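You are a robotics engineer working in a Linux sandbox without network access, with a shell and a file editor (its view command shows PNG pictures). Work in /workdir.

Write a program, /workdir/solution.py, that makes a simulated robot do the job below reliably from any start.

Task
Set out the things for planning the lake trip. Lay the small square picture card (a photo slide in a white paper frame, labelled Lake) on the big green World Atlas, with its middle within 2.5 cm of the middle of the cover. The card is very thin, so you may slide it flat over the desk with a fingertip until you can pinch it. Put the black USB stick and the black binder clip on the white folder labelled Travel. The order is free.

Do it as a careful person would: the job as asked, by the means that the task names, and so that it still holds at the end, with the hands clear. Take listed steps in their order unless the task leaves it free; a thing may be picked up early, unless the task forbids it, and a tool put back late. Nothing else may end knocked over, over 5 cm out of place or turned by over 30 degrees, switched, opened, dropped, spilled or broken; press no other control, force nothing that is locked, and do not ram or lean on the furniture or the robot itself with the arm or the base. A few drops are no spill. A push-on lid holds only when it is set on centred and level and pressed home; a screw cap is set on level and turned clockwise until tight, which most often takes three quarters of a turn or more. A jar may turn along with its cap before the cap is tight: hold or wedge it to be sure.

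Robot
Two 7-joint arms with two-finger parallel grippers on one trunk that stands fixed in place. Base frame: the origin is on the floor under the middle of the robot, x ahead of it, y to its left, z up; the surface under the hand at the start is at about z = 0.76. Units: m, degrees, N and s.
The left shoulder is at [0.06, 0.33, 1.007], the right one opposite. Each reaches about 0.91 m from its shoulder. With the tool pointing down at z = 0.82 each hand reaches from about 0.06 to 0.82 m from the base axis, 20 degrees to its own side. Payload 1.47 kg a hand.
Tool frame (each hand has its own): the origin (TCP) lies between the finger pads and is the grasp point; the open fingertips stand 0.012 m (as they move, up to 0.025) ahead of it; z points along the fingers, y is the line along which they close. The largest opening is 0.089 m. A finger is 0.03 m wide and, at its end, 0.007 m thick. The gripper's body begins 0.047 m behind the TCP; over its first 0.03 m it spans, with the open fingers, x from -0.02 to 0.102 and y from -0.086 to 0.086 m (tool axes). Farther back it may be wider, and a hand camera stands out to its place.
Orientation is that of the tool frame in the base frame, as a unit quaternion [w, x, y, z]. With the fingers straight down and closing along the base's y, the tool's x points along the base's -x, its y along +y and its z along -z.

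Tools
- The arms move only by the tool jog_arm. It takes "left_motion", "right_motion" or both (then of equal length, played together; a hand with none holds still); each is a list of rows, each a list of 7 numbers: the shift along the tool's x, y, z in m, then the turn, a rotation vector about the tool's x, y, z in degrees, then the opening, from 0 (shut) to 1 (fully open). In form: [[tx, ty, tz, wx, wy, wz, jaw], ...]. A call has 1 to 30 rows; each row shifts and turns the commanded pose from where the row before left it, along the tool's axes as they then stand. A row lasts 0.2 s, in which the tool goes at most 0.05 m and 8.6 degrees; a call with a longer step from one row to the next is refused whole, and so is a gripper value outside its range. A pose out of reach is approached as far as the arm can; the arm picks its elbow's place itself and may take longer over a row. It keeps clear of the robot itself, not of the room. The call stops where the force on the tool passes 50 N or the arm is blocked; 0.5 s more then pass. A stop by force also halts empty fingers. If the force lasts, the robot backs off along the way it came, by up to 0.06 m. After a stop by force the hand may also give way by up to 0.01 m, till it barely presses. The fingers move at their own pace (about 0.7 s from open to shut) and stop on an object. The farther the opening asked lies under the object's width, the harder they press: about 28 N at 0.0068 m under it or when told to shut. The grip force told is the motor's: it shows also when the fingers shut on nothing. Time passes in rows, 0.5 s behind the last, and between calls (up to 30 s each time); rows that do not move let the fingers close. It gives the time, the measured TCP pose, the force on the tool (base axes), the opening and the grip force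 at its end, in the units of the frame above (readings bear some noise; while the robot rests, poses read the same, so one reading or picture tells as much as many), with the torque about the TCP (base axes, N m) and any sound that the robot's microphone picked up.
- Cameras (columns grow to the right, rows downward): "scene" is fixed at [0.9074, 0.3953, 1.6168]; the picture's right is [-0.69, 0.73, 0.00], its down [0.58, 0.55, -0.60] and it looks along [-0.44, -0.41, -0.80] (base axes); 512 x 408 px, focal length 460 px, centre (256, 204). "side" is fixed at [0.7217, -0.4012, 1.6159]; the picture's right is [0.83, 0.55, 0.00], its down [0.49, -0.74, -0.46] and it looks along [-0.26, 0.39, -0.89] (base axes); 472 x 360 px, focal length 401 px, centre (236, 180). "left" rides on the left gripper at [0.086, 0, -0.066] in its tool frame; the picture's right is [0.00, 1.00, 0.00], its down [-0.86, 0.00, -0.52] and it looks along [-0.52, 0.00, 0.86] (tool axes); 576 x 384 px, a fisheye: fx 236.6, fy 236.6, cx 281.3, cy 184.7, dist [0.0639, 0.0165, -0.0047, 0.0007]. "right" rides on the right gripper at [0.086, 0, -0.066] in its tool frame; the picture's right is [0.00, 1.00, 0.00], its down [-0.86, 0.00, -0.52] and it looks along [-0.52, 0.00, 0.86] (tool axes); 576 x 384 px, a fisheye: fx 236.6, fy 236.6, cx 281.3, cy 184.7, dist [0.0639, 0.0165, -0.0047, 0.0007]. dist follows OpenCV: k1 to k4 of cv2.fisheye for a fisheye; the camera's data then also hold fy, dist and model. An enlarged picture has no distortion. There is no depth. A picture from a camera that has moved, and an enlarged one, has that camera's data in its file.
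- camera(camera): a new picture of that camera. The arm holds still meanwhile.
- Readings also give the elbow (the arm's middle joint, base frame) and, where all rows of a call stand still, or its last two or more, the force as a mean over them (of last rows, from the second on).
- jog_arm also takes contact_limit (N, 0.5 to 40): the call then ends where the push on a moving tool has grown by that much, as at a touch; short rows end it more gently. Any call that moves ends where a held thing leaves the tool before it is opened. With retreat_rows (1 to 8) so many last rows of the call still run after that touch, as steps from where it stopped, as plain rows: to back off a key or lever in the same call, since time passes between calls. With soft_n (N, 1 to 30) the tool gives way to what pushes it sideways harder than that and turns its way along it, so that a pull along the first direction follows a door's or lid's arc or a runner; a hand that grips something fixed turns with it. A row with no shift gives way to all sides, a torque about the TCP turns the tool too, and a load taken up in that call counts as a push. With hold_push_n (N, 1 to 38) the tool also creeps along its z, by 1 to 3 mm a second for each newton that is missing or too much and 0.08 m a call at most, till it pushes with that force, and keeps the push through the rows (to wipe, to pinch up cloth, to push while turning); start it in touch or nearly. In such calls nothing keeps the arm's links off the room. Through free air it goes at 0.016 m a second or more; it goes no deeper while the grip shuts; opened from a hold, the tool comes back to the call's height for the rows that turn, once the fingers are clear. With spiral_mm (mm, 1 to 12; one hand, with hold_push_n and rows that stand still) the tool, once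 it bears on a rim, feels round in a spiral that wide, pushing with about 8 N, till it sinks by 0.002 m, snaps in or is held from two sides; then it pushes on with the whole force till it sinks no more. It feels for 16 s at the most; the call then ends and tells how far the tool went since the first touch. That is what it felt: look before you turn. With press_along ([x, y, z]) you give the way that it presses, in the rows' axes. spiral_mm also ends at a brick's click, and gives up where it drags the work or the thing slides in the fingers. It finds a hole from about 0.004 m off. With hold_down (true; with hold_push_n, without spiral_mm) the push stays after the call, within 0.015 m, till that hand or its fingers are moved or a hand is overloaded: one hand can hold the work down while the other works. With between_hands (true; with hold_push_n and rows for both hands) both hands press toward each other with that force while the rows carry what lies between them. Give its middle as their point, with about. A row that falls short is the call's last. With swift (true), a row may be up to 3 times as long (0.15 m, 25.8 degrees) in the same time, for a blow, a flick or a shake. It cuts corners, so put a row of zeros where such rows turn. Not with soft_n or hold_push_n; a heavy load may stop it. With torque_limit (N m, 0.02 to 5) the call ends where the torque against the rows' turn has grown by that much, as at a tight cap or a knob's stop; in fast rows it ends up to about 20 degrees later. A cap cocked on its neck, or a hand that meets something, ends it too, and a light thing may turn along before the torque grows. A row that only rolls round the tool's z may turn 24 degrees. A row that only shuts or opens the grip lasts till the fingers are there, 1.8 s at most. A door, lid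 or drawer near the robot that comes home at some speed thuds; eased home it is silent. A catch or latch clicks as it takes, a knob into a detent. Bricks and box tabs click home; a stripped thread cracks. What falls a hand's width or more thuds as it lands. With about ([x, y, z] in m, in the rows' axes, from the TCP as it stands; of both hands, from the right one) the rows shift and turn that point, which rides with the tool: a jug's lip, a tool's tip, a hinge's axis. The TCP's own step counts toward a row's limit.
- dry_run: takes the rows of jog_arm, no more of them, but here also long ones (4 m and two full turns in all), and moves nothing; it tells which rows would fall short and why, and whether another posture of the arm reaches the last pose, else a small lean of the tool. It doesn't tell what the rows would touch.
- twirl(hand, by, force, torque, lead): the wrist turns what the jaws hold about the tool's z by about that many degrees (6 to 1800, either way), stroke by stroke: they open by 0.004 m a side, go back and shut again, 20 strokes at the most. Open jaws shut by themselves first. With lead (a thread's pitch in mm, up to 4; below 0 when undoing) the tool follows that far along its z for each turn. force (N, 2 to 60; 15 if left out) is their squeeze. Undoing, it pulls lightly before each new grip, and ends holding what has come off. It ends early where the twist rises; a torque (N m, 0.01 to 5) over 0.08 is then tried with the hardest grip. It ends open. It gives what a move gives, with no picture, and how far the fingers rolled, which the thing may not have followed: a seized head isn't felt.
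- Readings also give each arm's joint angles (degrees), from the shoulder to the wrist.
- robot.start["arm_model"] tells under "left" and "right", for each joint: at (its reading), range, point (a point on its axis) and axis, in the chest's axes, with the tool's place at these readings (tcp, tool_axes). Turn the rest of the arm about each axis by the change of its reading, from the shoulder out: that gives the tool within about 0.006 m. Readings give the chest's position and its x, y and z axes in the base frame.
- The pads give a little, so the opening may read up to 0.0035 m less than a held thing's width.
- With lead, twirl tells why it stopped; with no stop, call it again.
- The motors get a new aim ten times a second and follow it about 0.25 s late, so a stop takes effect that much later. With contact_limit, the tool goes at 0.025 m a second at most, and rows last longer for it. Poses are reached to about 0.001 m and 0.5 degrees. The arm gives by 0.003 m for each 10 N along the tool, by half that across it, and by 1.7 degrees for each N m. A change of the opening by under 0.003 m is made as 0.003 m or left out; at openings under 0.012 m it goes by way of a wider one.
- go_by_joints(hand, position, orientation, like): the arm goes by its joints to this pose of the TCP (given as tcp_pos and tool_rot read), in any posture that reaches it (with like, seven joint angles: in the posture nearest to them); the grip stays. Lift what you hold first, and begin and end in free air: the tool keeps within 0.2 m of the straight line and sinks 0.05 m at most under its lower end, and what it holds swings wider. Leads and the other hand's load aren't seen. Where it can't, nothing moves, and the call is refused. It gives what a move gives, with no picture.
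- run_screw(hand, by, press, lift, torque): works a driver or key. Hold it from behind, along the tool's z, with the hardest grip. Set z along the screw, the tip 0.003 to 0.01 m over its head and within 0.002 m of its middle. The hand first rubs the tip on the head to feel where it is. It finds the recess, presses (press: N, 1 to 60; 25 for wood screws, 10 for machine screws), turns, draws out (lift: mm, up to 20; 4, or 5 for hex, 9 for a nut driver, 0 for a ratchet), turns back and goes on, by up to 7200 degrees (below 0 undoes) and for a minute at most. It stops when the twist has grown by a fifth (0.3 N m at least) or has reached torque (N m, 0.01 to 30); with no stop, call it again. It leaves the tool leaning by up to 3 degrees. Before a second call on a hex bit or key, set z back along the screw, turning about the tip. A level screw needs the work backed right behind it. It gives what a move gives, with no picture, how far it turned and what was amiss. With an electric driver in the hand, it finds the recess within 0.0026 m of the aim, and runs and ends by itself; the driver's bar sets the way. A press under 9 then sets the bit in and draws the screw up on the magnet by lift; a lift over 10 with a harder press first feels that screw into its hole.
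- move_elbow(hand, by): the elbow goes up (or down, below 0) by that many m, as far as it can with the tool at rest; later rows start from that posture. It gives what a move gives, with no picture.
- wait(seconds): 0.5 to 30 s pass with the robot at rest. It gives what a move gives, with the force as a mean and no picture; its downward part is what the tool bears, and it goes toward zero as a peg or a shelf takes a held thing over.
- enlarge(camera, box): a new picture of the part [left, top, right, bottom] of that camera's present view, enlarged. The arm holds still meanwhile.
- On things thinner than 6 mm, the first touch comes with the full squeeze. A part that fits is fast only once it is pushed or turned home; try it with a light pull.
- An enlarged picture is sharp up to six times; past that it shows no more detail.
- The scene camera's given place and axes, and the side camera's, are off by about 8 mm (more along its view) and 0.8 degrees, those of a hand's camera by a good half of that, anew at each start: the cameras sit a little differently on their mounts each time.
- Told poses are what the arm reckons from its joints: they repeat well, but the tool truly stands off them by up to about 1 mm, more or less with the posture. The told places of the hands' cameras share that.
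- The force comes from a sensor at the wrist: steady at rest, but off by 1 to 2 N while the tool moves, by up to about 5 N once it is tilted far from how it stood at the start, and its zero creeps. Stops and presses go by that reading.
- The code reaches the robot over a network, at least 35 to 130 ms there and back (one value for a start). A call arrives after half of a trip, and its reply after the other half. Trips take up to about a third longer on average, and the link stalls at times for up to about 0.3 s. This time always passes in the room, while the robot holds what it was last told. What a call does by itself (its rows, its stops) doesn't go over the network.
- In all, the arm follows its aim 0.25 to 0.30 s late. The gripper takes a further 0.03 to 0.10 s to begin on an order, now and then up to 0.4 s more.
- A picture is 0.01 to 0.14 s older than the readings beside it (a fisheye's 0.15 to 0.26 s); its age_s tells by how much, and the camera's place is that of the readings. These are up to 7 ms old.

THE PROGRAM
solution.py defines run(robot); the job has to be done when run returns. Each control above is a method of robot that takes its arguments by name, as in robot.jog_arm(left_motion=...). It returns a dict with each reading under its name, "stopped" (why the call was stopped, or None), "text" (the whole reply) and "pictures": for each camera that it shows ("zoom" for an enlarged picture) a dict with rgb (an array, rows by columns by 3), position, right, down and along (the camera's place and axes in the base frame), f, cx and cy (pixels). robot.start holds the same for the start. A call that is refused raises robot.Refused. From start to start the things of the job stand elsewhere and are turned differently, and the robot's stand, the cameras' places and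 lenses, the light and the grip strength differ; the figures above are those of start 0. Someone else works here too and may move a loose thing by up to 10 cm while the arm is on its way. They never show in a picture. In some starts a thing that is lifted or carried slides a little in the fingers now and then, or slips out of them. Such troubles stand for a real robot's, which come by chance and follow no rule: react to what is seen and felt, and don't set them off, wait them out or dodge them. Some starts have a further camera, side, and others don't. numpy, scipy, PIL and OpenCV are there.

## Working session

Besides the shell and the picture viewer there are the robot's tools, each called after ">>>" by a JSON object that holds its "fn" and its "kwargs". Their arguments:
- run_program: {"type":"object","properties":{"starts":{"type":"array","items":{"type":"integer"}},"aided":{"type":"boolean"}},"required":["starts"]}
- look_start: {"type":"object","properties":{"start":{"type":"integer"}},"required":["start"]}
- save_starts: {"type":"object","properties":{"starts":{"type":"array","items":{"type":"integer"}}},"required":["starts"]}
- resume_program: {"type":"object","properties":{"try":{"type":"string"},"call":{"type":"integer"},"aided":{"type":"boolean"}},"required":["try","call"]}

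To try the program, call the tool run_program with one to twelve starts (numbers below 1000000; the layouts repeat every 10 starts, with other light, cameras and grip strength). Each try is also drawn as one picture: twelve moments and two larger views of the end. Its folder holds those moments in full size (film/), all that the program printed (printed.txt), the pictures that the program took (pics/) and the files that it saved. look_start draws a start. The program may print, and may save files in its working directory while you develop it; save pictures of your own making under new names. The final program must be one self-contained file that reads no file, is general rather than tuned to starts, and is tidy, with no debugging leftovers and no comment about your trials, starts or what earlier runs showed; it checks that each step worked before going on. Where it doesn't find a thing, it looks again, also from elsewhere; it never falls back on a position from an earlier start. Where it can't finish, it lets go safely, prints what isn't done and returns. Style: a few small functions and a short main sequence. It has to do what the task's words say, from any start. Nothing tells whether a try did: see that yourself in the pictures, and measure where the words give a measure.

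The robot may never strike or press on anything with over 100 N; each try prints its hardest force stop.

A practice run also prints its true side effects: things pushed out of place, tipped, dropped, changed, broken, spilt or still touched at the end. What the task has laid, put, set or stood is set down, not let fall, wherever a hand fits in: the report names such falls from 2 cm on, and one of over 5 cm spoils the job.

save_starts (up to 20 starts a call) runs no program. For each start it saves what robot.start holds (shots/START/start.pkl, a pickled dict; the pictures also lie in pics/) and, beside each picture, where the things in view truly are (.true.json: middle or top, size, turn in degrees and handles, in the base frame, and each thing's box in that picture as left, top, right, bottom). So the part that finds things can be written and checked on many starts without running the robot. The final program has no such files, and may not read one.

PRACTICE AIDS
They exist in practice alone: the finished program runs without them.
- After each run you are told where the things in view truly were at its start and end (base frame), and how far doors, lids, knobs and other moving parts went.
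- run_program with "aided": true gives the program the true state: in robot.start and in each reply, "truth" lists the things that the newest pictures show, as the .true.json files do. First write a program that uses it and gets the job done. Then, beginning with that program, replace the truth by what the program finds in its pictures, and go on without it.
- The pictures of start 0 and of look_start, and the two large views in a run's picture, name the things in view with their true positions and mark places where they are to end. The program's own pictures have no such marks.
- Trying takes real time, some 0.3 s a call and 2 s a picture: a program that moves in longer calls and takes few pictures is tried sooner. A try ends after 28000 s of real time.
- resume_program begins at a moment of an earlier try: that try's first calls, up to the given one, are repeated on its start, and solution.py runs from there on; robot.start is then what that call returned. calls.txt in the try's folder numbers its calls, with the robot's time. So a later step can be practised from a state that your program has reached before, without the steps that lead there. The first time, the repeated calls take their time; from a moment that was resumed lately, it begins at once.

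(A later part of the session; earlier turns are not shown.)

>>> {"fn": "run_program", "kwargs": {"starts": [31,32,34,36,38], "aided": true}}

```text
start 31: the program ran to its end; ended at 350 s after 198 calls; force stops 0; side effects: none; picture: runs/013_start31/film.png
truly, at the start (base frame, m): photo slide middle [0.34, 0.181, 0.761], turned -105.0 degrees; book middle [0.42, -0.17, 0.777], turned -90.0 degrees; usb stick middle [0.624, -0.292, 0.764], turned 82.0 degrees; file folder middle [0.65, 0.252, 0.798], turned 58.0 degrees; binder clip middle [0.616, -0.155, 0.768], turned -29.0 degrees; stapled report middle [0.6, 0.27, 0.773], turned -70.0 degrees; file folder middle [0.61, 0.276, 0.781], turned 14.0 degrees; file folder middle [0.57, 0.3, 0.764], turned -30.0 degrees; stapled report middle [0.64, 0.27, 0.79], turned -30.0 degrees; lid middle [0.675, -0.02, 0.844], turned -90.0 degrees; lid middle [0.64, -0.08, 0.799], turned -90.0 degrees; monitor middle [0.8, -0.265, 0.975], turned -88.0 degrees; balm jar middle [0.64, -0.08, 0.781], turned -90.0 degrees; vitamin bottle middle [0.675, -0.02, 0.804], turned -90.0 degrees; lid middle [0.77, 0.04, 0.879], turned -90.0 degrees; stapled manual middle [0.525, -0.46, 0.763], turned -82.0 degrees
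truly, at the end (base frame, m): photo slide middle [0.431, -0.167, 0.796], turned -170.0 degrees; book middle [0.42, -0.17, 0.777], turned -90.0 degrees; usb stick middle [0.652, 0.298, 0.807], turned 27.0 degrees; file folder middle [0.65, 0.252, 0.798], turned 58.0 degrees; binder clip middle [0.661, 0.218, 0.811], turned -71.0 degrees; letter middle [0.51, -0.495, 0.787], its own corners [[0.373, -0.418, 0.79], [0.401, -0.605, 0.77], [0.647, -0.572, 0.789], [0.618, -0.385, 0.766]], 100% lying open; stapled manual middle [0.525, -0.46, 0.763], turned -82.0 degrees; keyboard middle [0.545, -0.575, 0.778], turned -52.0 degrees; file folder middle [0.57, 0.3, 0.764], turned -30.0 degrees; file folder middle [0.61, 0.276, 0.781], turned 14.0 degrees; stapled report middle [0.6, 0.27, 0.773], turned -70.0 degrees; keyboard enter key middle [0.585, -0.622, 0.786], slid to -0.0 (shut 0.0, open 0.003); stapled report middle [0.64, 0.27, 0.79], turned -30.0 degrees; keyboard print key middle [0.651, -0.613, 0.786], slid to -0.0 (shut 0.0, open 0.003); monitor middle [0.8, -0.265, 0.975], turned -88.0 degrees; legal pad middle [0.47, -0.73, 0.763], turned 10.0 degrees
truly, parts that move: computer eject key slides from 0 (shut) to 3 (open) mm: -0 at the start, -0 to -0 on the way, -0 at the end; computer backup key slides from 0 (shut) to 3 (open) mm: -0 at the start, -0 to -0 on the way, -0 at the end; computer power key slides from 0 (shut) to 3 (open) mm: -0 at the start, -0 to -0 on the way, -0 at the end; disc tray slides from 0 (shut) to 140 (open) mm: 0 at the start, 0 to 0 on the way, 0 at the end; keyboard enter key slides from 0 (shut) to 3 (open) mm: -0 at the start, -0 to -0 on the way, -0 at the end; keyboard print key slides from 0 (shut) to 3 (open) mm: -0 at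 the start, -0 to -0 on the way, -0 at the end; telephone talk key slides from 0 (shut) to 3 (open) mm: -0 at the start, -0 to -0 on the way, -0 at the end; telephone hash key slides from 0 (shut) to 3 (open) mm: -0 at the start, -0 to -0 on the way, -0 at the end
[169.1] Trying again: the right hand was stopped on its way
[194.9] Trying again: the left hand was stopped on its way
[350.2] Done.

start 32: the program ran to its end; ended at 575 s after 345 calls; force stops 1, the hardest at 50 N; side effects: none; picture: runs/013_start32/film.png
truly, at the start (base frame, m): photo slide middle [0.496, 0.021, 0.761], turned 60.0 degrees; book middle [0.42, -0.22, 0.777], turned -90.0 degrees; usb stick middle [0.617, -0.356, 0.764], turned 153.0 degrees; file folder middle [0.65, 0.202, 0.798], turned 58.0 degrees; binder clip middle [0.608, -0.253, 0.768], turned -23.0 degrees; stapled report middle [0.6, 0.22, 0.773], turned -70.0 degrees; file folder middle [0.61, 0.226, 0.781], turned 14.0 degrees; letter middle [0.51, -0.545, 0.787], its own corners [[0.373, -0.468, 0.79], [0.401, -0.655, 0.77], [0.647, -0.622, 0.789], [0.618, -0.435, 0.766]], 100% lying open; file folder middle [0.57, 0.25, 0.764], turned -30.0 degrees; stapled manual middle [0.525, -0.51, 0.763], turned -82.0 degrees; stapled report middle [0.64, 0.22, 0.79], turned -30.0 degrees; lid middle [0.675, -0.07, 0.844], turned -90.0 degrees; monitor middle [0.8, -0.315, 0.975], turned -88.0 degrees; vitamin bottle middle [0.675, -0.07, 0.804], turned -90.0 degrees; lid middle [0.77, -0.01, 0.879], turned -90.0 degrees; lid middle [0.64, -0.13, 0.799], turned -90.0 degrees
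truly, at the end (base frame, m): photo slide middle [0.427, -0.215, 0.796], turned -3.0 degrees; book middle [0.42, -0.22, 0.777], turned -90.0 degrees; usb stick middle [0.641, 0.24, 0.807], turned -159.0 degrees; file folder middle [0.65, 0.202, 0.798], turned 58.0 degrees; binder clip middle [0.662, 0.167, 0.811], turned -76.0 degrees; computer eject key middle [0.637, 0.58, 1.003], slid to -0.0 (shut 0.0, open 0.003); letter middle [0.51, -0.545, 0.787], its own corners [[0.373, -0.468, 0.79], [0.401, -0.655, 0.77], [0.647, -0.622, 0.789], [0.618, -0.435, 0.766]], 100% lying open; computer backup key middle [0.637, 0.595, 0.95], slid to -0.0 (shut 0.0, open 0.003); stapled manual middle [0.525, -0.51, 0.763], turned -82.0 degrees; keyboard middle [0.545, -0.625, 0.778], turned -52.0 degrees; computer power key middle [0.637, 0.67, 0.95], slid to -0.0 (shut 0.0, open 0.003); file folder middle [0.57, 0.25, 0.764], turned -30.0 degrees; disc tray middle [0.695, 0.63, 1.031], slid to 0.0 (shut 0.0, open 0.14); file folder middle [0.61, 0.226, 0.781], turned 14.0 degrees; stapled report middle [0.6, 0.22, 0.773], turned -70.0 degrees; stapled report middle [0.64, 0.22, 0.79], turned -30.0 degrees
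truly, parts that move: computer eject key slides from 0 (shut) to 3 (open) mm: -0 at the start, -0 to -0 on the way, -0 at the end; computer backup key slides from 0 (shut) to 3 (open) mm: -0 at the start, -0 to -0 on the way, -0 at the end; computer power key slides from 0 (shut) to 3 (open) mm: -0 at the start, -0 to -0 on the way, -0 at the end; disc tray slides from 0 (shut) to 140 (open) mm: 0 at the start, 0 to 0 on the way, 0 at the end; keyboard tray slides from 0 (shut) to 280 (open) mm: 0 at the start, 0 to 0 on the way, 0 at the end; keyboard enter key slides from 0 (shut) to 3 (open) mm: -0 at the start, -0 to -0 on the way, -0 at the end; keyboard print key slides from 0 (shut) to 3 (open) mm: -0 at the start, -0 to -0 on the way, -0 at the end; telephone talk key slides from 0 (shut) to 3 (open) mm: -0 at the start, -0 to -0 on the way, -0 at the end
[63.3] Trying again: the Travel folder is not in sight
[125.2] Trying again: the Travel folder is not in sight
[185.5] Trying again: the Travel folder is not in sight
[574.7] Done.

start 34: the program ran to its end; ended at 335 s after 187 calls; force stops 0; side effects: none; picture: runs/013_start34/film.png
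truly, at the start (base frame, m): photo slide middle [0.342, 0.011, 0.761], turned 32.0 degrees; book middle [0.42, -0.22, 0.777], turned -90.0 degrees; usb stick middle [0.62, -0.373, 0.764], turned -175.0 degrees; file folder middle [0.65, 0.202, 0.798], turned 58.0 degrees; binder clip middle [0.623, -0.282, 0.768], turned -156.0 degrees; stapled report middle [0.6, 0.22, 0.773], turned -70.0 degrees; file folder middle [0.61, 0.226, 0.781], turned 14.0 degrees; file folder middle [0.57, 0.25, 0.764], turned -30.0 degrees; stapled report middle [0.64, 0.22, 0.79], turned -30.0 degrees; lid middle [0.675, -0.07, 0.844], turned -90.0 degrees; vitamin bottle middle [0.675, -0.07, 0.804], turned -90.0 degrees; lid middle [0.77, -0.01, 0.879], turned -90.0 degrees; lid middle [0.64, -0.13, 0.799], turned -90.0 degrees; monitor middle [0.8, -0.315, 0.975], turned -88.0 degrees; balm jar middle [0.64, -0.13, 0.781], turned -90.0 degrees; ink bottle middle [0.77, -0.01, 0.821], turned -90.0 degrees
truly, at the end (base frame, m): photo slide middle [0.422, -0.214, 0.796], turned -27.0 degrees; book middle [0.42, -0.22, 0.777], turned -90.0 degrees; usb stick middle [0.641, 0.239, 0.807], turned -158.0 degrees; file folder middle [0.65, 0.202, 0.798], turned 58.0 degrees; binder clip middle [0.664, 0.166, 0.811], turned -76.0 degrees; computer eject key middle [0.637, 0.58, 1.003], slid to -0.0 (shut 0.0, open 0.003); letter middle [0.51, -0.545, 0.787], its own corners [[0.373, -0.468, 0.79], [0.401, -0.655, 0.77], [0.647, -0.622, 0.789], [0.618, -0.435, 0.766]], 100% lying open; computer backup key middle [0.637, 0.595, 0.95], slid to -0.0 (shut 0.0, open 0.003); stapled manual middle [0.525, -0.51, 0.763], turned -82.0 degrees; keyboard middle [0.545, -0.625, 0.778],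 turned -52.0 degrees; computer power key middle [0.637, 0.67, 0.95], slid to -0.0 (shut 0.0, open 0.003); file folder middle [0.57, 0.25, 0.764], turned -30.0 degrees; disc tray middle [0.695, 0.63, 1.031], slid to 0.0 (shut 0.0, open 0.14); file folder middle [0.61, 0.226, 0.781], turned 14.0 degrees; stapled report middle [0.6, 0.22, 0.773], turned -70.0 degrees; stapled report middle [0.64, 0.22, 0.79], turned -30.0 degrees
truly, parts that move: computer eject key slides from 0 (shut) to 3 (open) mm: -0 at the start, -0 to -0 on the way, -0 at the end; computer backup key slides from 0 (shut) to 3 (open) mm: -0 at the start, -0 to -0 on the way, -0 at the end; computer power key slides from 0 (shut) to 3 (open) mm: -0 at the start, -0 to -0 on the way, -0 at the end; disc tray slides from 0 (shut) to 140 (open) mm: 0 at the start, 0 to 0 on the way, 0 at the end; keyboard tray slides from 0 (shut) to 280 (open) mm: 0 at the start, 0 to 0 on the way, 0 at the end; keyboard enter key slides from 0 (shut) to 3 (open) mm: -0 at the start, -0 to -0 on the way, -0 at the end; keyboard print key slides from 0 (shut) to 3 (open) mm: -0 at the start, -0 to -0 on the way, -0 at the end; telephone talk key slides from 0 (shut) to 3 (open) mm: -0 at the start, -0 to -0 on the way, -0 at the end
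[334.6] Done.

start 36: the program ran to its end; ended at 165 s after 124 calls; force stops 0; side effects: none; picture: runs/013_start36/film.png
truly, at the start (base frame, m): photo slide middle [0.496, 0.108, 0.761], turned -125.0 degrees; book middle [0.47, -0.12, 0.777], turned -90.0 degrees; usb stick middle [0.694, -0.144, 0.764], turned -53.0 degrees; file folder middle [0.7, 0.302, 0.798], turned 58.0 degrees; binder clip middle [0.656, 0.07, 0.768], turned -77.0 degrees; lid middle [0.69, -0.03, 0.799], turned -90.0 degrees; balm jar middle [0.69, -0.03, 0.781], turned -90.0 degrees; stapled manual middle [0.575, -0.41, 0.763], turned -82.0 degrees; letter middle [0.56, -0.445, 0.787], its own corners [[0.423, -0.368, 0.79], [0.451, -0.555, 0.77], [0.697, -0.522, 0.789], [0.668, -0.335, 0.766]], 100% lying open; lid middle [0.725, 0.03, 0.844], turned -90.0 degrees; monitor middle [0.85, -0.215, 0.975], turned -88.0 degrees; stapled report middle [0.65, 0.32, 0.773], turned -70.0 degrees; vitamin bottle middle [0.725, 0.03, 0.804], turned -90.0 degrees; file folder middle [0.66, 0.326, 0.781], turned 14.0 degrees; file folder middle [0.62, 0.35, 0.764], turned -30.0 degrees; stapled report middle [0.69, 0.32, 0.79], turned -30.0 degrees
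truly, at the end (base frame, m): photo slide middle [0.496, 0.108, 0.761], turned -125.0 degrees; book middle [0.47, -0.12, 0.777], turned -90.0 degrees; usb stick middle [0.694, -0.144, 0.764], turned -53.0 degrees; file folder middle [0.7, 0.302, 0.798], turned 58.0 degrees; binder clip middle [0.656, 0.07, 0.768], turned -77.0 degrees; letter middle [0.56, -0.445, 0.787], its own corners [[0.423, -0.368, 0.79], [0.451, -0.555, 0.77], [0.697, -0.522, 0.789], [0.668, -0.335, 0.766]], 100% lying open; stapled manual middle [0.575, -0.41, 0.763], turned -82.0 degrees; keyboard middle [0.595, -0.525, 0.778], turned -52.0 degrees; file folder middle [0.62, 0.35, 0.764], turned -30.0 degrees; keyboard enter key middle [0.635, -0.572, 0.786], slid to -0.0 (shut 0.0, open 0.003); file folder middle [0.66, 0.326, 0.781], turned 14.0 degrees; stapled report middle [0.65, 0.32, 0.773], turned -70.0 degrees; computer eject key middle [0.687, 0.68, 1.003], slid to -0.0 (shut 0.0, open 0.003); stapled report middle [0.69, 0.32, 0.79], turned -30.0 degrees; legal pad middle [0.52, -0.68, 0.763], turned 10.0 degrees; computer backup key middle [0.687, 0.695, 0.95], slid to -0.0 (shut 0.0, open 0.003)
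truly, parts that move: computer eject key slides from 0 (shut) to 3 (open) mm: -0 at the start, -0 to -0 on the way, -0 at the end; keyboard enter key slides from 0 (shut) to 3 (open) mm: -0 at the start, -0 to -0 on the way, -0 at the end; computer backup key slides from 0 (shut) to 3 (open) mm: -0 at the start, -0 to -0 on the way, -0 at the end
[27.6] Trying again: the hand camera's views don't agree
[51.1] Trying again: the hand camera's views don't agree
[73.6] Trying again: the hand camera's views don't agree
[96.9] Trying again: the hand camera's views don't agree
[119.5] Trying again: the hand camera's views don't agree
[141.1] Trying again: the hand camera's views don't agree
[162.3] Trying again: the hand camera's views don't agree
[165.2] Not done: the USB stick on the Travel folder; the binder clip on the Travel folder; the Lake slide on the World Atlas

start 38: the program ran to its end; ended at 322 s after 187 calls; force stops 0; side effects: none; picture: runs/013_start38/film.png
truly, at the start (base frame, m): photo slide middle [0.402, 0.008, 0.761], turned -153.0 degrees; book middle [0.47, -0.22, 0.777], turned -90.0 degrees; usb stick middle [0.713, -0.347, 0.764], turned -78.0 degrees; file folder middle [0.7, 0.202, 0.798], turned 58.0 degrees; binder clip middle [0.67, -0.22, 0.768], turned -70.0 degrees; stapled report middle [0.65, 0.22, 0.773], turned -70.0 degrees; lid middle [0.725, -0.07, 0.844], turned -90.0 degrees; file folder middle [0.66, 0.226, 0.781], turned 14.0 degrees; file folder middle [0.62, 0.25, 0.764], turned -30.0 degrees; stapled report middle [0.69, 0.22, 0.79], turned -30.0 degrees; vitamin bottle middle [0.725, -0.07, 0.804], turned -90.0 degrees; lid middle [0.69, -0.13, 0.799], turned -90.0 degrees; balm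 jar middle [0.69, -0.13, 0.781], turned -90.0 degrees; lid middle [0.82, -0.01, 0.879], turned -90.0 degrees; ink bottle middle [0.82, -0.01, 0.821], turned -90.0 degrees; monitor middle [0.85, -0.315, 0.975], turned -88.0 degrees
truly, at the end (base frame, m): photo slide middle [0.475, -0.217, 0.796], turned 147.0 degrees; book middle [0.47, -0.22, 0.777], turned -90.0 degrees; usb stick middle [0.701, 0.246, 0.807], turned 22.0 degrees; file folder middle [0.7, 0.202, 0.798], turned 58.0 degrees; binder clip middle [0.709, 0.168, 0.811], turned -74.0 degrees; letter middle [0.56, -0.545, 0.787], its own corners [[0.423, -0.468, 0.79], [0.451, -0.655, 0.77], [0.697, -0.622, 0.789], [0.668, -0.435, 0.766]], 100% lying open; stapled manual middle [0.575, -0.51, 0.763], turned -82.0 degrees; computer backup key middle [0.687, 0.595, 0.95], slid to -0.0 (shut 0.0, open 0.003); keyboard middle [0.595, -0.625, 0.778], turned -52.0 degrees; file folder middle [0.62, 0.25, 0.764], turned -30.0 degrees; computer power key middle [0.687, 0.67, 0.95], slid to -0.0 (shut 0.0, open 0.003); file folder middle [0.66, 0.226, 0.781], turned 14.0 degrees; stapled report middle [0.65, 0.22, 0.773], turned -70.0 degrees; keyboard enter key middle [0.635, -0.672, 0.786], slid to -0.0 (shut 0.0, open 0.003); stapled report middle [0.69, 0.22, 0.79], turned -30.0 degrees; monitor middle [0.85, -0.315, 0.975], turned -88.0 degrees
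truly, parts that move: computer backup key slides from 0 (shut) to 3 (open) mm: -0 at the start, -0 to -0 on the way, -0 at the end; keyboard enter key slides from 0 (shut) to 3 (open) mm: -0 at the start, -0 to -0 on the way, -0 at the end; computer eject key slides from 0 (shut) to 3 (open) mm: -0 at the start, -0 to -0 on the way, -0 at the end; computer power key slides from 0 (shut) to 3 (open) mm: -0 at the start, -0 to -0 on the way, -0 at the end; disc tray slides from 0 (shut) to 140 (open) mm: 0 at the start, 0 to 0 on the way, 0 at the end; keyboard print key slides from 0 (shut) to 3 (open) mm: -0 at the start, -0 to -0 on the way, -0 at the end; telephone talk key slides from 0 (shut) to 3 (open) mm: -0 at the start, -0 to -0 on the way, -0 at the end; telephone hash key slides from 0 (shut) to 3 (open) mm: -0 at the start, -0 to -0 on the way, -0 at the end
[70.0] Trying again: the USB stick is no longer under the hand
[321.9] Done.
```

```bash
cd /workdir; for s in 31 32 34 36 38; do echo == $s; grep -E "calib|STOP|PRINT|REFUSED|SOUND" runs/013_start$s/log.txt | cut -c1-230; done
```

```text
== 31
   calibrate 32 [ 0.7124 -0.089  -1.9168  1.1203  0.8695 -0.0209] [0.02 0.11]
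   calibrate 29 [ 4.0517  1.3083 -9.211   5.0821  5.583  -0.3325] [0.05 0.16]
50 t=88.9 R touch<set_down p=[ 0.34   -0.1711  0.8213] F=[-1.  -0.2  1.5] w=0.018 q=[11, -13, 19, 158, 8, 36, 143] STOP stopped in row 9 (right hand): the force on the tool changed by as much as was asked; the commanded pose now l
67 t=122.2 L touch<set_down p=[0.6443 0.2939 0.8298] F=[0.1 0.  0.2] w=0.018 q=[-10, 32, 16, 98, -11, 52, -143] STOP stopped in row 9 (left hand): the force on the tool changed by as much as was asked; the commanded pose now lies 
82 t=145.4 R touch<slide p=[ 0.6095 -0.1681  0.8015] F=[0.4 0.3 0.4] w=0.0 q=[5, 32, 13, 103, -9, 46, 140] STOP stopped in row 16 (right hand): the force on the tool changed by as much as was asked; the commanded pose now lies on 
96 t=169.1 R move<set_down p=[ 0.3404 -0.1715  0.8352] F=[-0.1  0.6 -0.1] w=0.0 q=[12, -16, 18, 157, 7, 38, 144] STOP stopped in row 12 (right hand): the held thing left the tool; the commanded pose is now the measured one
PRINT Trying again: the right hand was stopped on its way
110 t=194.9 L move<set_down p=[ 0.466  -0.0246  0.844 ] F=[-0.4 -0.2  0. ] w=0.0 q=[12, 24, 31, 110, -16, 49, -101] STOP stopped in row 7 (left hand): the held thing left the tool; the commanded pose is now the measured one
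PRINT Trying again: the left hand was stopped on its way
127 t=222.1 L touch<set_down p=[0.6458 0.2128 0.8288] F=[0.  0.3 0.2] w=0.032 q=[-10, 36, 26, 95, -18, 54, -139] STOP stopped in row 8 (left hand): the force on the tool changed by as much as was asked; the commanded pose now lies
139 t=245.6 L touch<feel_edge p=[0.3005 0.2627 0.7775] F=[-1.   0.3  0.3] w=0.0 q=[18, -18, -2, 173, -1, 26, -164] STOP stopped in row 15 (left hand): the force on the tool changed by as much as was asked; the commanded pose now l
146 t=261.3 L touch<slide p=[0.3498 0.1807 0.7858] F=[-0.1  0.3  0.5] w=0.0 q=[23, -5, 5, 158, 1, 27, -154] STOP stopped in row 23 (left hand): the force on the tool changed by as much as was asked; the commanded pose now lies on 
170 t=304.7 L touch<lay_down p=[ 0.4037 -0.1479  0.8393] F=[ 0.8  0.6 -0.6] w=0.0012 q=[25, 32, 22, 103, 32, 49, 162] STOP stopped in row 13 (left hand): the force on the tool changed by as much as was asked; the commanded pose no
PRINT Done.
== 32
   calibrate 28 [ 3.3948 -1.8082 -0.4827 -4.4753  2.6607  0.2811] [0.02 0.12]
   calibrate 33 [-4.4524  0.8539  5.8309  3.7484 -1.5322 -0.091 ] [0.04 0.19]
PRINT Trying again: the Travel folder is not in sight
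   calibrate 31 [ 3.1289 -1.8269  1.3661 -4.0244  1.3867  0.0696] [0.02 0.12]
   calibrate 29 [-3.831   0.0957  4.8995  0.4606 -2.4515 -0.0149] [0.03 0.14]
PRINT Trying again: the Travel folder is not in sight
   calibrate 31 [ 3.5892 -1.815  -1.0884 -3.8588  3.4463  0.291 ] [0.03 0.16]
   calibrate 30 [-4.0582  1.0487  4.9416  4.3853 -2.1445 -0.1823] [0.04 0.17]
PRINT Trying again: the Travel folder is not in sight
   calibrate 30 [ 3.2799 -1.8901  1.7071 -4.748   0.708   0.344 ] [0.03 0.11]
   calibrate 31 [-4.1138  0.3451  5.9176  1.7449 -3.2122  0.1477] [0.03 0.14]
190 t=279.5 R touch<set_down p=[ 0.3392 -0.2215  0.8214] F=[-0.4  0.  -0.3] w=0.018 q=[7, -18, 16, 162, 9, 36, -156] STOP stopped in row 9 (right hand): the force on the tool changed by as much as was asked; the commanded pose now
207 t=314.3 L touch<set_down p=[0.6482 0.2435 0.8306] F=[ 0.2 -0.3  1.1] w=0.018 q=[-11, 34, 23, 96, -16, 53, -140] STOP stopped in row 7 (left hand): the force on the tool changed by as much as was asked; the commanded pose now l
224 t=351.1 R touch<slide p=[ 0.6023 -0.2669  0.801 ] F=[-0.4 -0.2  0.3] w=0.0 q=[-3, 27, 10, 110, -6, 43, 124] STOP stopped in row 17 (right hand): the force on the tool changed by as much as was asked; the commanded pose now lie
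241 t=381.2 R touch<set_down p=[ 0.3382 -0.2213  0.8247] F=[-0.3 -0.2  0.4] w=0.032 q=[7, -19, 16, 162, 8, 37, 144] STOP stopped in row 7 (right hand): the force on the tool changed by as much as was asked; the commanded pose now 
257 t=415.6 L touch<set_down p=[0.6474 0.1639 0.832 ] F=[ 0.3 -0.2  1.1] w=0.032 q=[-9, 40, 32, 90, -23, 57, -137] STOP stopped in row 6 (left hand): the force on the tool changed by as much as was asked; the commanded pose now li
269 t=438.4 L touch<feel_edge p=[0.3003 0.101  0.7781] F=[-0.3 -0.7  0.4] w=0.0 q=[-15, -4, 60, 157, 9, 26, -142] STOP stopped in row 14 (left hand): the force on the tool changed by as much as was asked; the commanded pose now li
276 t=453.8 L touch<slide p=[0.5063 0.0211 0.7861] F=[-0.2 -0.1  2.2] w=0.0 q=[0, 35, 38, 110, -29, 45, -126] STOP stopped in row 22 (left hand): the force on the tool changed by as much as was asked; the commanded pose now lies o
288 t=478.6 L touch<slide p=[0.3357 0.0068 0.7859] F=[ 0.4 -0.5  1.4] w=0.0 q=[-1, 16, 49, 138, -23, 34, -114] STOP stopped in row 23 (left hand): the force on the tool changed by as much as was asked; the commanded pose now lies 
290 t=480.9 L slide<draw_to_edge p=[0.3357 0.007  0.7861] F=[ 0.3 -0.1  0.8] w=0.0 q=[-1, 16, 49, 138, -23, 34, -114] STOP stopped in row 1 (left hand): the force on the tool passed its limit at 50 N (the readings are from after t
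298 t=492.2 L touch<slide p=[0.3355 0.0066 0.7858] F=[ 0.4 -0.1  1.4] w=0.0 q=[-1, 17, 49, 138, -23, 34, -114] STOP stopped in row 22 (left hand): the force on the tool changed by as much as was asked; the commanded pose now lies 
318 t=527.0 L touch<lay_down p=[ 0.4027 -0.1978  0.8399] F=[-0.9 -0.5  1.3] w=0.0013 q=[46, 37, 0, 92, 44, 55, 160] STOP stopped in row 13 (left hand): the force on the tool changed by as much as was asked; the commanded pose now 
PRINT Done.
== 34
   calibrate 30 [-1.0271  0.283   5.324   8.1952 -5.1338  0.0444] [0.03 0.17]
   calibrate 30 [-0.9889 -3.5229  2.5015  1.4983 -1.0572  0.5368] [0.03 0.12]
61 t=95.6 R touch<pick p=[ 0.6254 -0.3739  0.7889] F=[0.6 0.  0.2] w=0.0268 q=[-9, 32, 5, 105, -3, 43, 172] STOP stopped in row 20 (right hand): the force on the tool changed by as much as was asked; the commanded pose now lies on
68 t=106.2 R touch<set_down p=[ 0.3384 -0.2206  0.8214] F=[-0.3 -0.4  2.9] w=0.018 q=[6, -18, 17, 162, 9, 36, 144] STOP stopped in row 8 (right hand): the force on the tool changed by as much as was asked; the commanded pose now l
84 t=138.3 L touch<set_down p=[0.6483 0.2418 0.83  ] F=[0.  0.6 0.4] w=0.018 q=[-7, 34, 18, 96, -13, 53, -142] STOP stopped in row 9 (left hand): the force on the tool changed by as much as was asked; the commanded pose now lies o
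104 t=183.2 R touch<set_down p=[ 0.3391 -0.22    0.8212] F=[0.2 0.1 0.6] w=0.032 q=[6, -18, 18, 162, 9, 36, -156] STOP stopped in row 8 (right hand): the force on the tool changed by as much as was asked; the commanded pose now li
120 t=215.3 L touch<set_down p=[0.6484 0.1618 0.83  ] F=[0.2 0.2 0.7] w=0.032 q=[-6, 39, 28, 90, -21, 57, -138] STOP stopped in row 8 (left hand): the force on the tool changed by as much as was asked; the commanded pose now lies 
132 t=237.2 L touch<feel_edge p=[0.3002 0.0908 0.7774] F=[-1.   0.2  0.8] w=0.0 q=[-9, -2, 54, 156, 4, 25, -138] STOP stopped in row 15 (left hand): the force on the tool changed by as much as was asked; the commanded pose now lie
139 t=251.4 L touch<slide p=[0.3515 0.0125 0.7857] F=[0.2 0.3 0.5] w=0.0 q=[-1, 17, 47, 136, -23, 34, -116] STOP stopped in row 21 (left hand): the force on the tool changed by as much as was asked; the commanded pose now lies on 
159 t=285.5 L touch<lay_down p=[ 0.4017 -0.1961  0.8359] F=[-0.3 -0.6 -0.1] w=0.0012 q=[47, 37, 0, 93, 44, 55, 159] STOP stopped in row 14 (left hand): the force on the tool changed by as much as was asked; the commanded pose now 
PRINT Done.
== 36
   calibrate 28 [-87.5285   0.2704 201.9479  -1.7639 314.3143  -1.109 ] [ 0.86 11.91]
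PRINT Trying again: the hand camera's views don't agree
   calibrate 29 [-86.2433   0.1355 207.3684  -2.0707 297.5723  -2.2847] [ 0.93 10.55]
PRINT Trying again: the hand camera's views don't agree
   calibrate 31 [-86.5754   0.6551 210.8964  -7.34   301.2911  -1.7641] [ 0.95 10.69]
PRINT Trying again: the hand camera's views don't agree
   calibrate 29 [-86.384    0.3522 209.1768  -8.9448 301.4535  -3.0218] [ 0.84 10.26]
PRINT Trying again: the hand camera's views don't agree
   calibrate 28 [-87.1192   2.6268 210.6819  33.7394 309.5911  -0.5582] [ 1.   10.35]
PRINT Trying again: the hand camera's views don't agree
   calibrate 29 [-88.1851  -0.6077 211.037  -26.0336 346.952   -3.9101] [ 0.92 10.76]
PRINT Trying again: the hand camera's views don't agree
   calibrate 29 [-86.0055   1.0535 209.1425  -3.1676 311.1551  -2.5604] [ 0.87 10.87]
PRINT Trying again: the hand camera's views don't agree
PRINT Not done: the USB stick on the Travel folder; the binder clip on the Travel folder; the Lake slide on the World Atlas
== 38
   calibrate 31 [-2.6521 -0.5329 -0.2977 -0.4091 -2.5565  0.0805] [0.02 0.1 ]
   calibrate 30 [ 0.5042 -0.3414  9.121  -6.4772 -1.6064  0.0823] [0.03 0.17]
PRINT Trying again: the USB stick is no longer under the hand
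66 t=100.2 R touch<set_down p=[ 0.3907 -0.2217  0.8216] F=[-0.3 -0.1  0.1] w=0.018 q=[10, -8, 8, 153, 1, 35, -151] STOP stopped in row 8 (right hand): the force on the tool changed by as much as was asked; the commanded pose now l
81 t=131.2 L touch<set_down p=[0.6935 0.2433 0.8297] F=[ 0.2 -0.3  0.2] w=0.018 q=[-7, 43, 20, 81, -15, 59, -141] STOP stopped in row 7 (left hand): the force on the tool changed by as much as was asked; the commanded pose now lie
101 t=174.1 R touch<set_down p=[ 0.3895 -0.2221  0.8217] F=[-0.4 -0.1  1. ] w=0.0319 q=[10, -8, 8, 153, 2, 35, 148] STOP stopped in row 8 (right hand): the force on the tool changed by as much as was asked; the commanded pose now 
121 t=208.7 L touch<set_down p=[0.6932 0.1638 0.8301] F=[ 0.4 -0.6  0.5] w=0.0319 q=[-4, 48, 29, 74, -24, 63, -138] STOP stopped in row 8 (left hand): the force on the tool changed by as much as was asked; the commanded pose now l
133 t=230.7 L touch<feel_edge p=[0.35   0.0867 0.7774] F=[-0.4 -0.4 -0.2] w=0.0 q=[-9, 8, 47, 147, -13, 28, -131] STOP stopped in row 15 (left hand): the force on the tool changed by as much as was asked; the commanded pose now li
140 t=245.1 L touch<slide p=[0.4112 0.0073 0.7857] F=[-0.4  0.5  2.8] w=0.0 q=[0, 25, 43, 126, -27, 38, -118] STOP stopped in row 23 (left hand): the force on the tool changed by as much as was asked; the commanded pose now lies o
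160 t=280.9 L touch<lay_down p=[ 0.454  -0.1987  0.8345] F=[ 0.6 -0.7  0. ] w=0.0012 q=[39, 45, 6, 80, 36, 59, 163] STOP stopped in row 15 (left hand): the force on the tool changed by as much as was asked; the commanded pose now 
PRINT Done.
```

```bash
cd /workdir; cat dev/cat.py; cat dev/d1.py; head -30 runs/013_start36/log.txt | cut -c1-200; ls runs/013_start36 | head -50
```

```text
import sys,cv2,numpy as np
def tile(ims,cols):
    h=max(i.shape[0] for i in ims); w=max(i.shape[1] for i in ims)
    rows=-(-len(ims)//cols); M=np.zeros((h*rows,w*cols,3),np.uint8)
    for k,i in enumerate(ims):
        if i.ndim==2: i=cv2.cvtColor(i,cv2.COLOR_GRAY2BGR)
        M[k//cols*h:k//cols*h+i.shape[0],k%cols*w:k%cols*w+i.shape[1]]=i
    return M
if __name__=='__main__':
    cv2.imwrite('/workdir/dev/v.png',tile([cv2.imread(f) for f in sys.argv[2:]],int(sys.argv[1])))
import sys,pickle,numpy as np,cv2,importlib.util,re
sys.path.insert(0,'/workdir/dev')
from cat import tile
np.set_printoptions(precision=4,suppress=True,linewidth=170)
import core as S
S.note=lambda *a:None
def pic(run,n):
    d=pickle.load(open(f'/workdir/runs/{run}/p{n:03d}.pkl','rb')); return d,list(d['pictures'].values())[0]
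def true(d,name):
    ts=sorted([t for t in d['truth'] if t['name']==name],key=lambda t:t['centre'][2])
    if not ts: return None
    t=ts[-1]; a=np.radians(t['yaw']); c=np.array(t['centre'][:2]); y=t['yaw']
    if name=='binder clip': c=c-0.0165*np.array([-np.sin(a),np.cos(a)]); y+=90
    if name=='usb stick': c=c-0.007*np.array([np.cos(a),np.sin(a)])
    return S.Spot(c,t['foot_top_z'][0],y)
def crop(c,P,half,size=300):
    a=np.linspace(0,6.28,12); uv=S.project(c,np.array(P)+half*np.c_[np.cos(a),np.sin(a),0*a]); m=uv.mean(0); r=np.ptp(uv,axis=0).max()/2
    M=np.array([[2*r/size,0,m[0]-r],[0,2*r/size,m[1]-r]])
    return cv2.warpAffine(c['rgb'],M,(size,size),flags=cv2.INTER_CUBIC|cv2.WARP_INVERSE_MAP)
if __name__=='__main__':
    A=[];B=[]
    for n in (22,24,25,53,54,55):
        d,c=pic('012_start0',n); t=true(d,'binder clip'); im=crop(c,[*t.xy+0.012*S.turn(t.yaw)[:2,0],t.z+.008],0.04)
        A.append(np.clip(im[...,::-1]*1.3,0,255).astype(np.uint8)); f=cv2.GaussianBlur(np.log(im.astype(np.float32)+4)@np.float32([1,-1,0]),(0,0),2)
        B.append(np.clip((f+.3)*350,0,255).astype(np.uint8))
    cv2.imwrite('v.png',tile(A+B,6))
1 t=2.8 L park<home p=[0.4003 0.4197 1.0292] F=[-0.4  0.4 -0.1] w=0.0888 q=[20, -28, -28, 130, -14, 76, -144]
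2 t=5.0 L swing<home<get_ready p=[0.4001 0.4201 1.0304] F=[-0.3  0.2  0. ] w=0.0888 q=[-14, -25, -1, 130, 0, 74, -150]
3 t=7.0 R park<home p=[ 0.3993 -0.4208  1.0308] F=[-0.1  0.  -0.2] w=0.0888 q=[51, -43, -48, 128, -31, 84, -126]
4 t=9.1 R swing<home<get_ready p=[ 0.4001 -0.4202  1.03  ] F=[-0.2  0.  -0.3] w=0.0888 q=[-14, -25, -1, 130, -1, 74, -150]
5 t=11.9 R move<hover p=[ 0.4209 -0.1806  1.1008] F=[-0.2 -0.1 -0.1] w=0.0888 q=[6, -17, 14, 112, 4, 85, -154]
   LOC pic1 World Atlas score=0.78 xy=[ 0.4635 -0.126 ] z=0.760 yaw=-1 ERR=[-6.5 -6. ] -1
8 t=14.2 R move<hover p=[ 0.4332 -0.126   1.1   ] F=[-0.2  0.   0.2] w=0.0888 q=[9, -10, 18, 106, 3, 84, -153]
   LOC pic2 World Atlas score=0.79 xy=[ 0.4635 -0.126 ] z=0.760 yaw=-1 ERR=[-6.5 -6. ] -1
13 t=18.2 R move<hover p=[ 0.4621 -0.0677  0.9952] F=[-0.1  0.   0. ] w=0.0888 q=[12, 1, 22, 111, -1, 68, -150]
16 t=22.9 R move<hover p=[ 0.4615 -0.068   0.9649] F=[-0.1 -0.3  0.3] w=0.0888 q=[14, 2, 20, 115, -1, 63, -35]
19 t=26.4 R move<hover p=[ 0.4616 -0.0681  0.9302] F=[-0.3 -0.2 -0.1] w=0.0888 q=[12, 4, 21, 118, -2, 58, -94]
   calibrate 28 [-87.5285   0.2704 201.9479  -1.7639 314.3143  -1.109 ] [ 0.86 11.91]
PRINT Trying again: the hand camera's views don't agree
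22 t=28.7 L swing<home<get_ready p=[0.4001 0.4198 1.0303] F=[-0.4  0.   0. ] w=0.0888 q=[-14, -25, -1, 130, 0, 74, -150]
23 t=32.1 R park<home p=[ 0.4008 -0.4188  1.0295] F=[-0.1 -0.4 -0.1] w=0.0888 q=[-12, -25, -2, 131, -1, 74, -94]
24 t=34.1 R swing<home<get_ready p=[ 0.4004 -0.4193  1.0298] F=[-0.1 -0.4 -0.2] w=0.0888 q=[-13, -25, -1, 130, 0, 74, -150]
25 t=37.0 R move<hover p=[ 0.4346 -0.128   1.0994] F=[-0.3 -0.1 -0.3] w=0.0888 q=[9, -10, 18, 106, 3, 84, -153]
   LOC pic7 World Atlas score=0.79 xy=[ 0.4635 -0.126 ] z=0.760 yaw=-1 ERR=[-6.5 -6. ] -1
30 t=41.1 R move<hover p=[ 0.4613 -0.0675  0.994 ] F=[-0.2 -0.3 -0.3] w=0.0888 q=[12, 1, 21, 112, 0, 68, -150]
33 t=46.7 R move<hover p=[ 0.4618 -0.0675  0.9647] F=[ 0.2 -0.2 -0.3] w=0.0888 q=[14, 2, 20, 115, -1, 63, -34]
36 t=50.0 R move<hover p=[ 0.4614 -0.0679  0.9305] F=[-0.1 -0.3 -0.1] w=0.0888 q=[12, 4, 21, 119, -2, 57, -94]
   calibrate 29 [-86.2433   0.1355 207.3684  -2.0707 297.5723  -2.2847] [ 0.93 10.55]
PRINT Trying again: the hand camera's views don't agree
39 t=52.1 L swing<home<get_ready p=[0.3999 0.4199 1.0302] F=[-0.3  0.1  0. ] w=0.0888 q=[-14, -25, -1, 130, 0, 74, -150]
40 t=54.7 R park<home p=[ 0.3986 -0.4197  1.0298] F=[ 0.1  0.  -0.2] w=0.0888 q=[-12, -25, -2, 131, -1, 74, -94]
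41 t=56.6 R swing<home<get_ready p=[ 0.3998 -0.42    1.0298] F=[ 0.  -0.3 -0.7] w=0.0888 q=[-14, -25, -1, 131, 0, 74, -150]
42 t=59.6 R move<hover p=[ 0.4346 -0.1266  1.0994] F=[-0.2 -0.2 -0.2] w=0.0888 q=[9, -10, 18, 106, 3, 84, -153]
   LOC pic12 World Atlas score=0.79 xy=[ 0.4635 -0.126 ] z=0.760 yaw=-1 ERR=[-6.5 -6. ] -1
47 t=63.5 R move<hover p=[ 0.4634 -0.0679  0.9954] F=[-0.2 -0.1  0. ] w=0.0888 q=[12, 1, 21, 111, 0, 68, -150]
50 t=69.1 R move<hover p=[ 0.463  -0.0672  0.9654] F=[ 0.2  0.  -0.3] w=0.0888 q=[14, 2, 20, 114, -1, 63, -35]
calls.txt
film
film.png
log.txt
p001.pkl
p002.pkl
p003.pkl
p004.pkl
p005.pkl
p006.pkl
p007.pkl
p008.pkl
p009.pkl
p010.pkl
p011.pkl
p012.pkl
p013.pkl
p014.pkl
p015.pkl
p016.pkl
p017.pkl
p018.pkl
p019.pkl
p020.pkl
p021.pkl
p022.pkl
p023.pkl
p024.pkl
p025.pkl
p026.pkl
p027.pkl
p028.pkl
p029.pkl
p030.pkl
p031.pkl
p032.pkl
p033.pkl
p034.pkl
p035.pkl
p036.pkl
pics
printed.txt
solution.py
```

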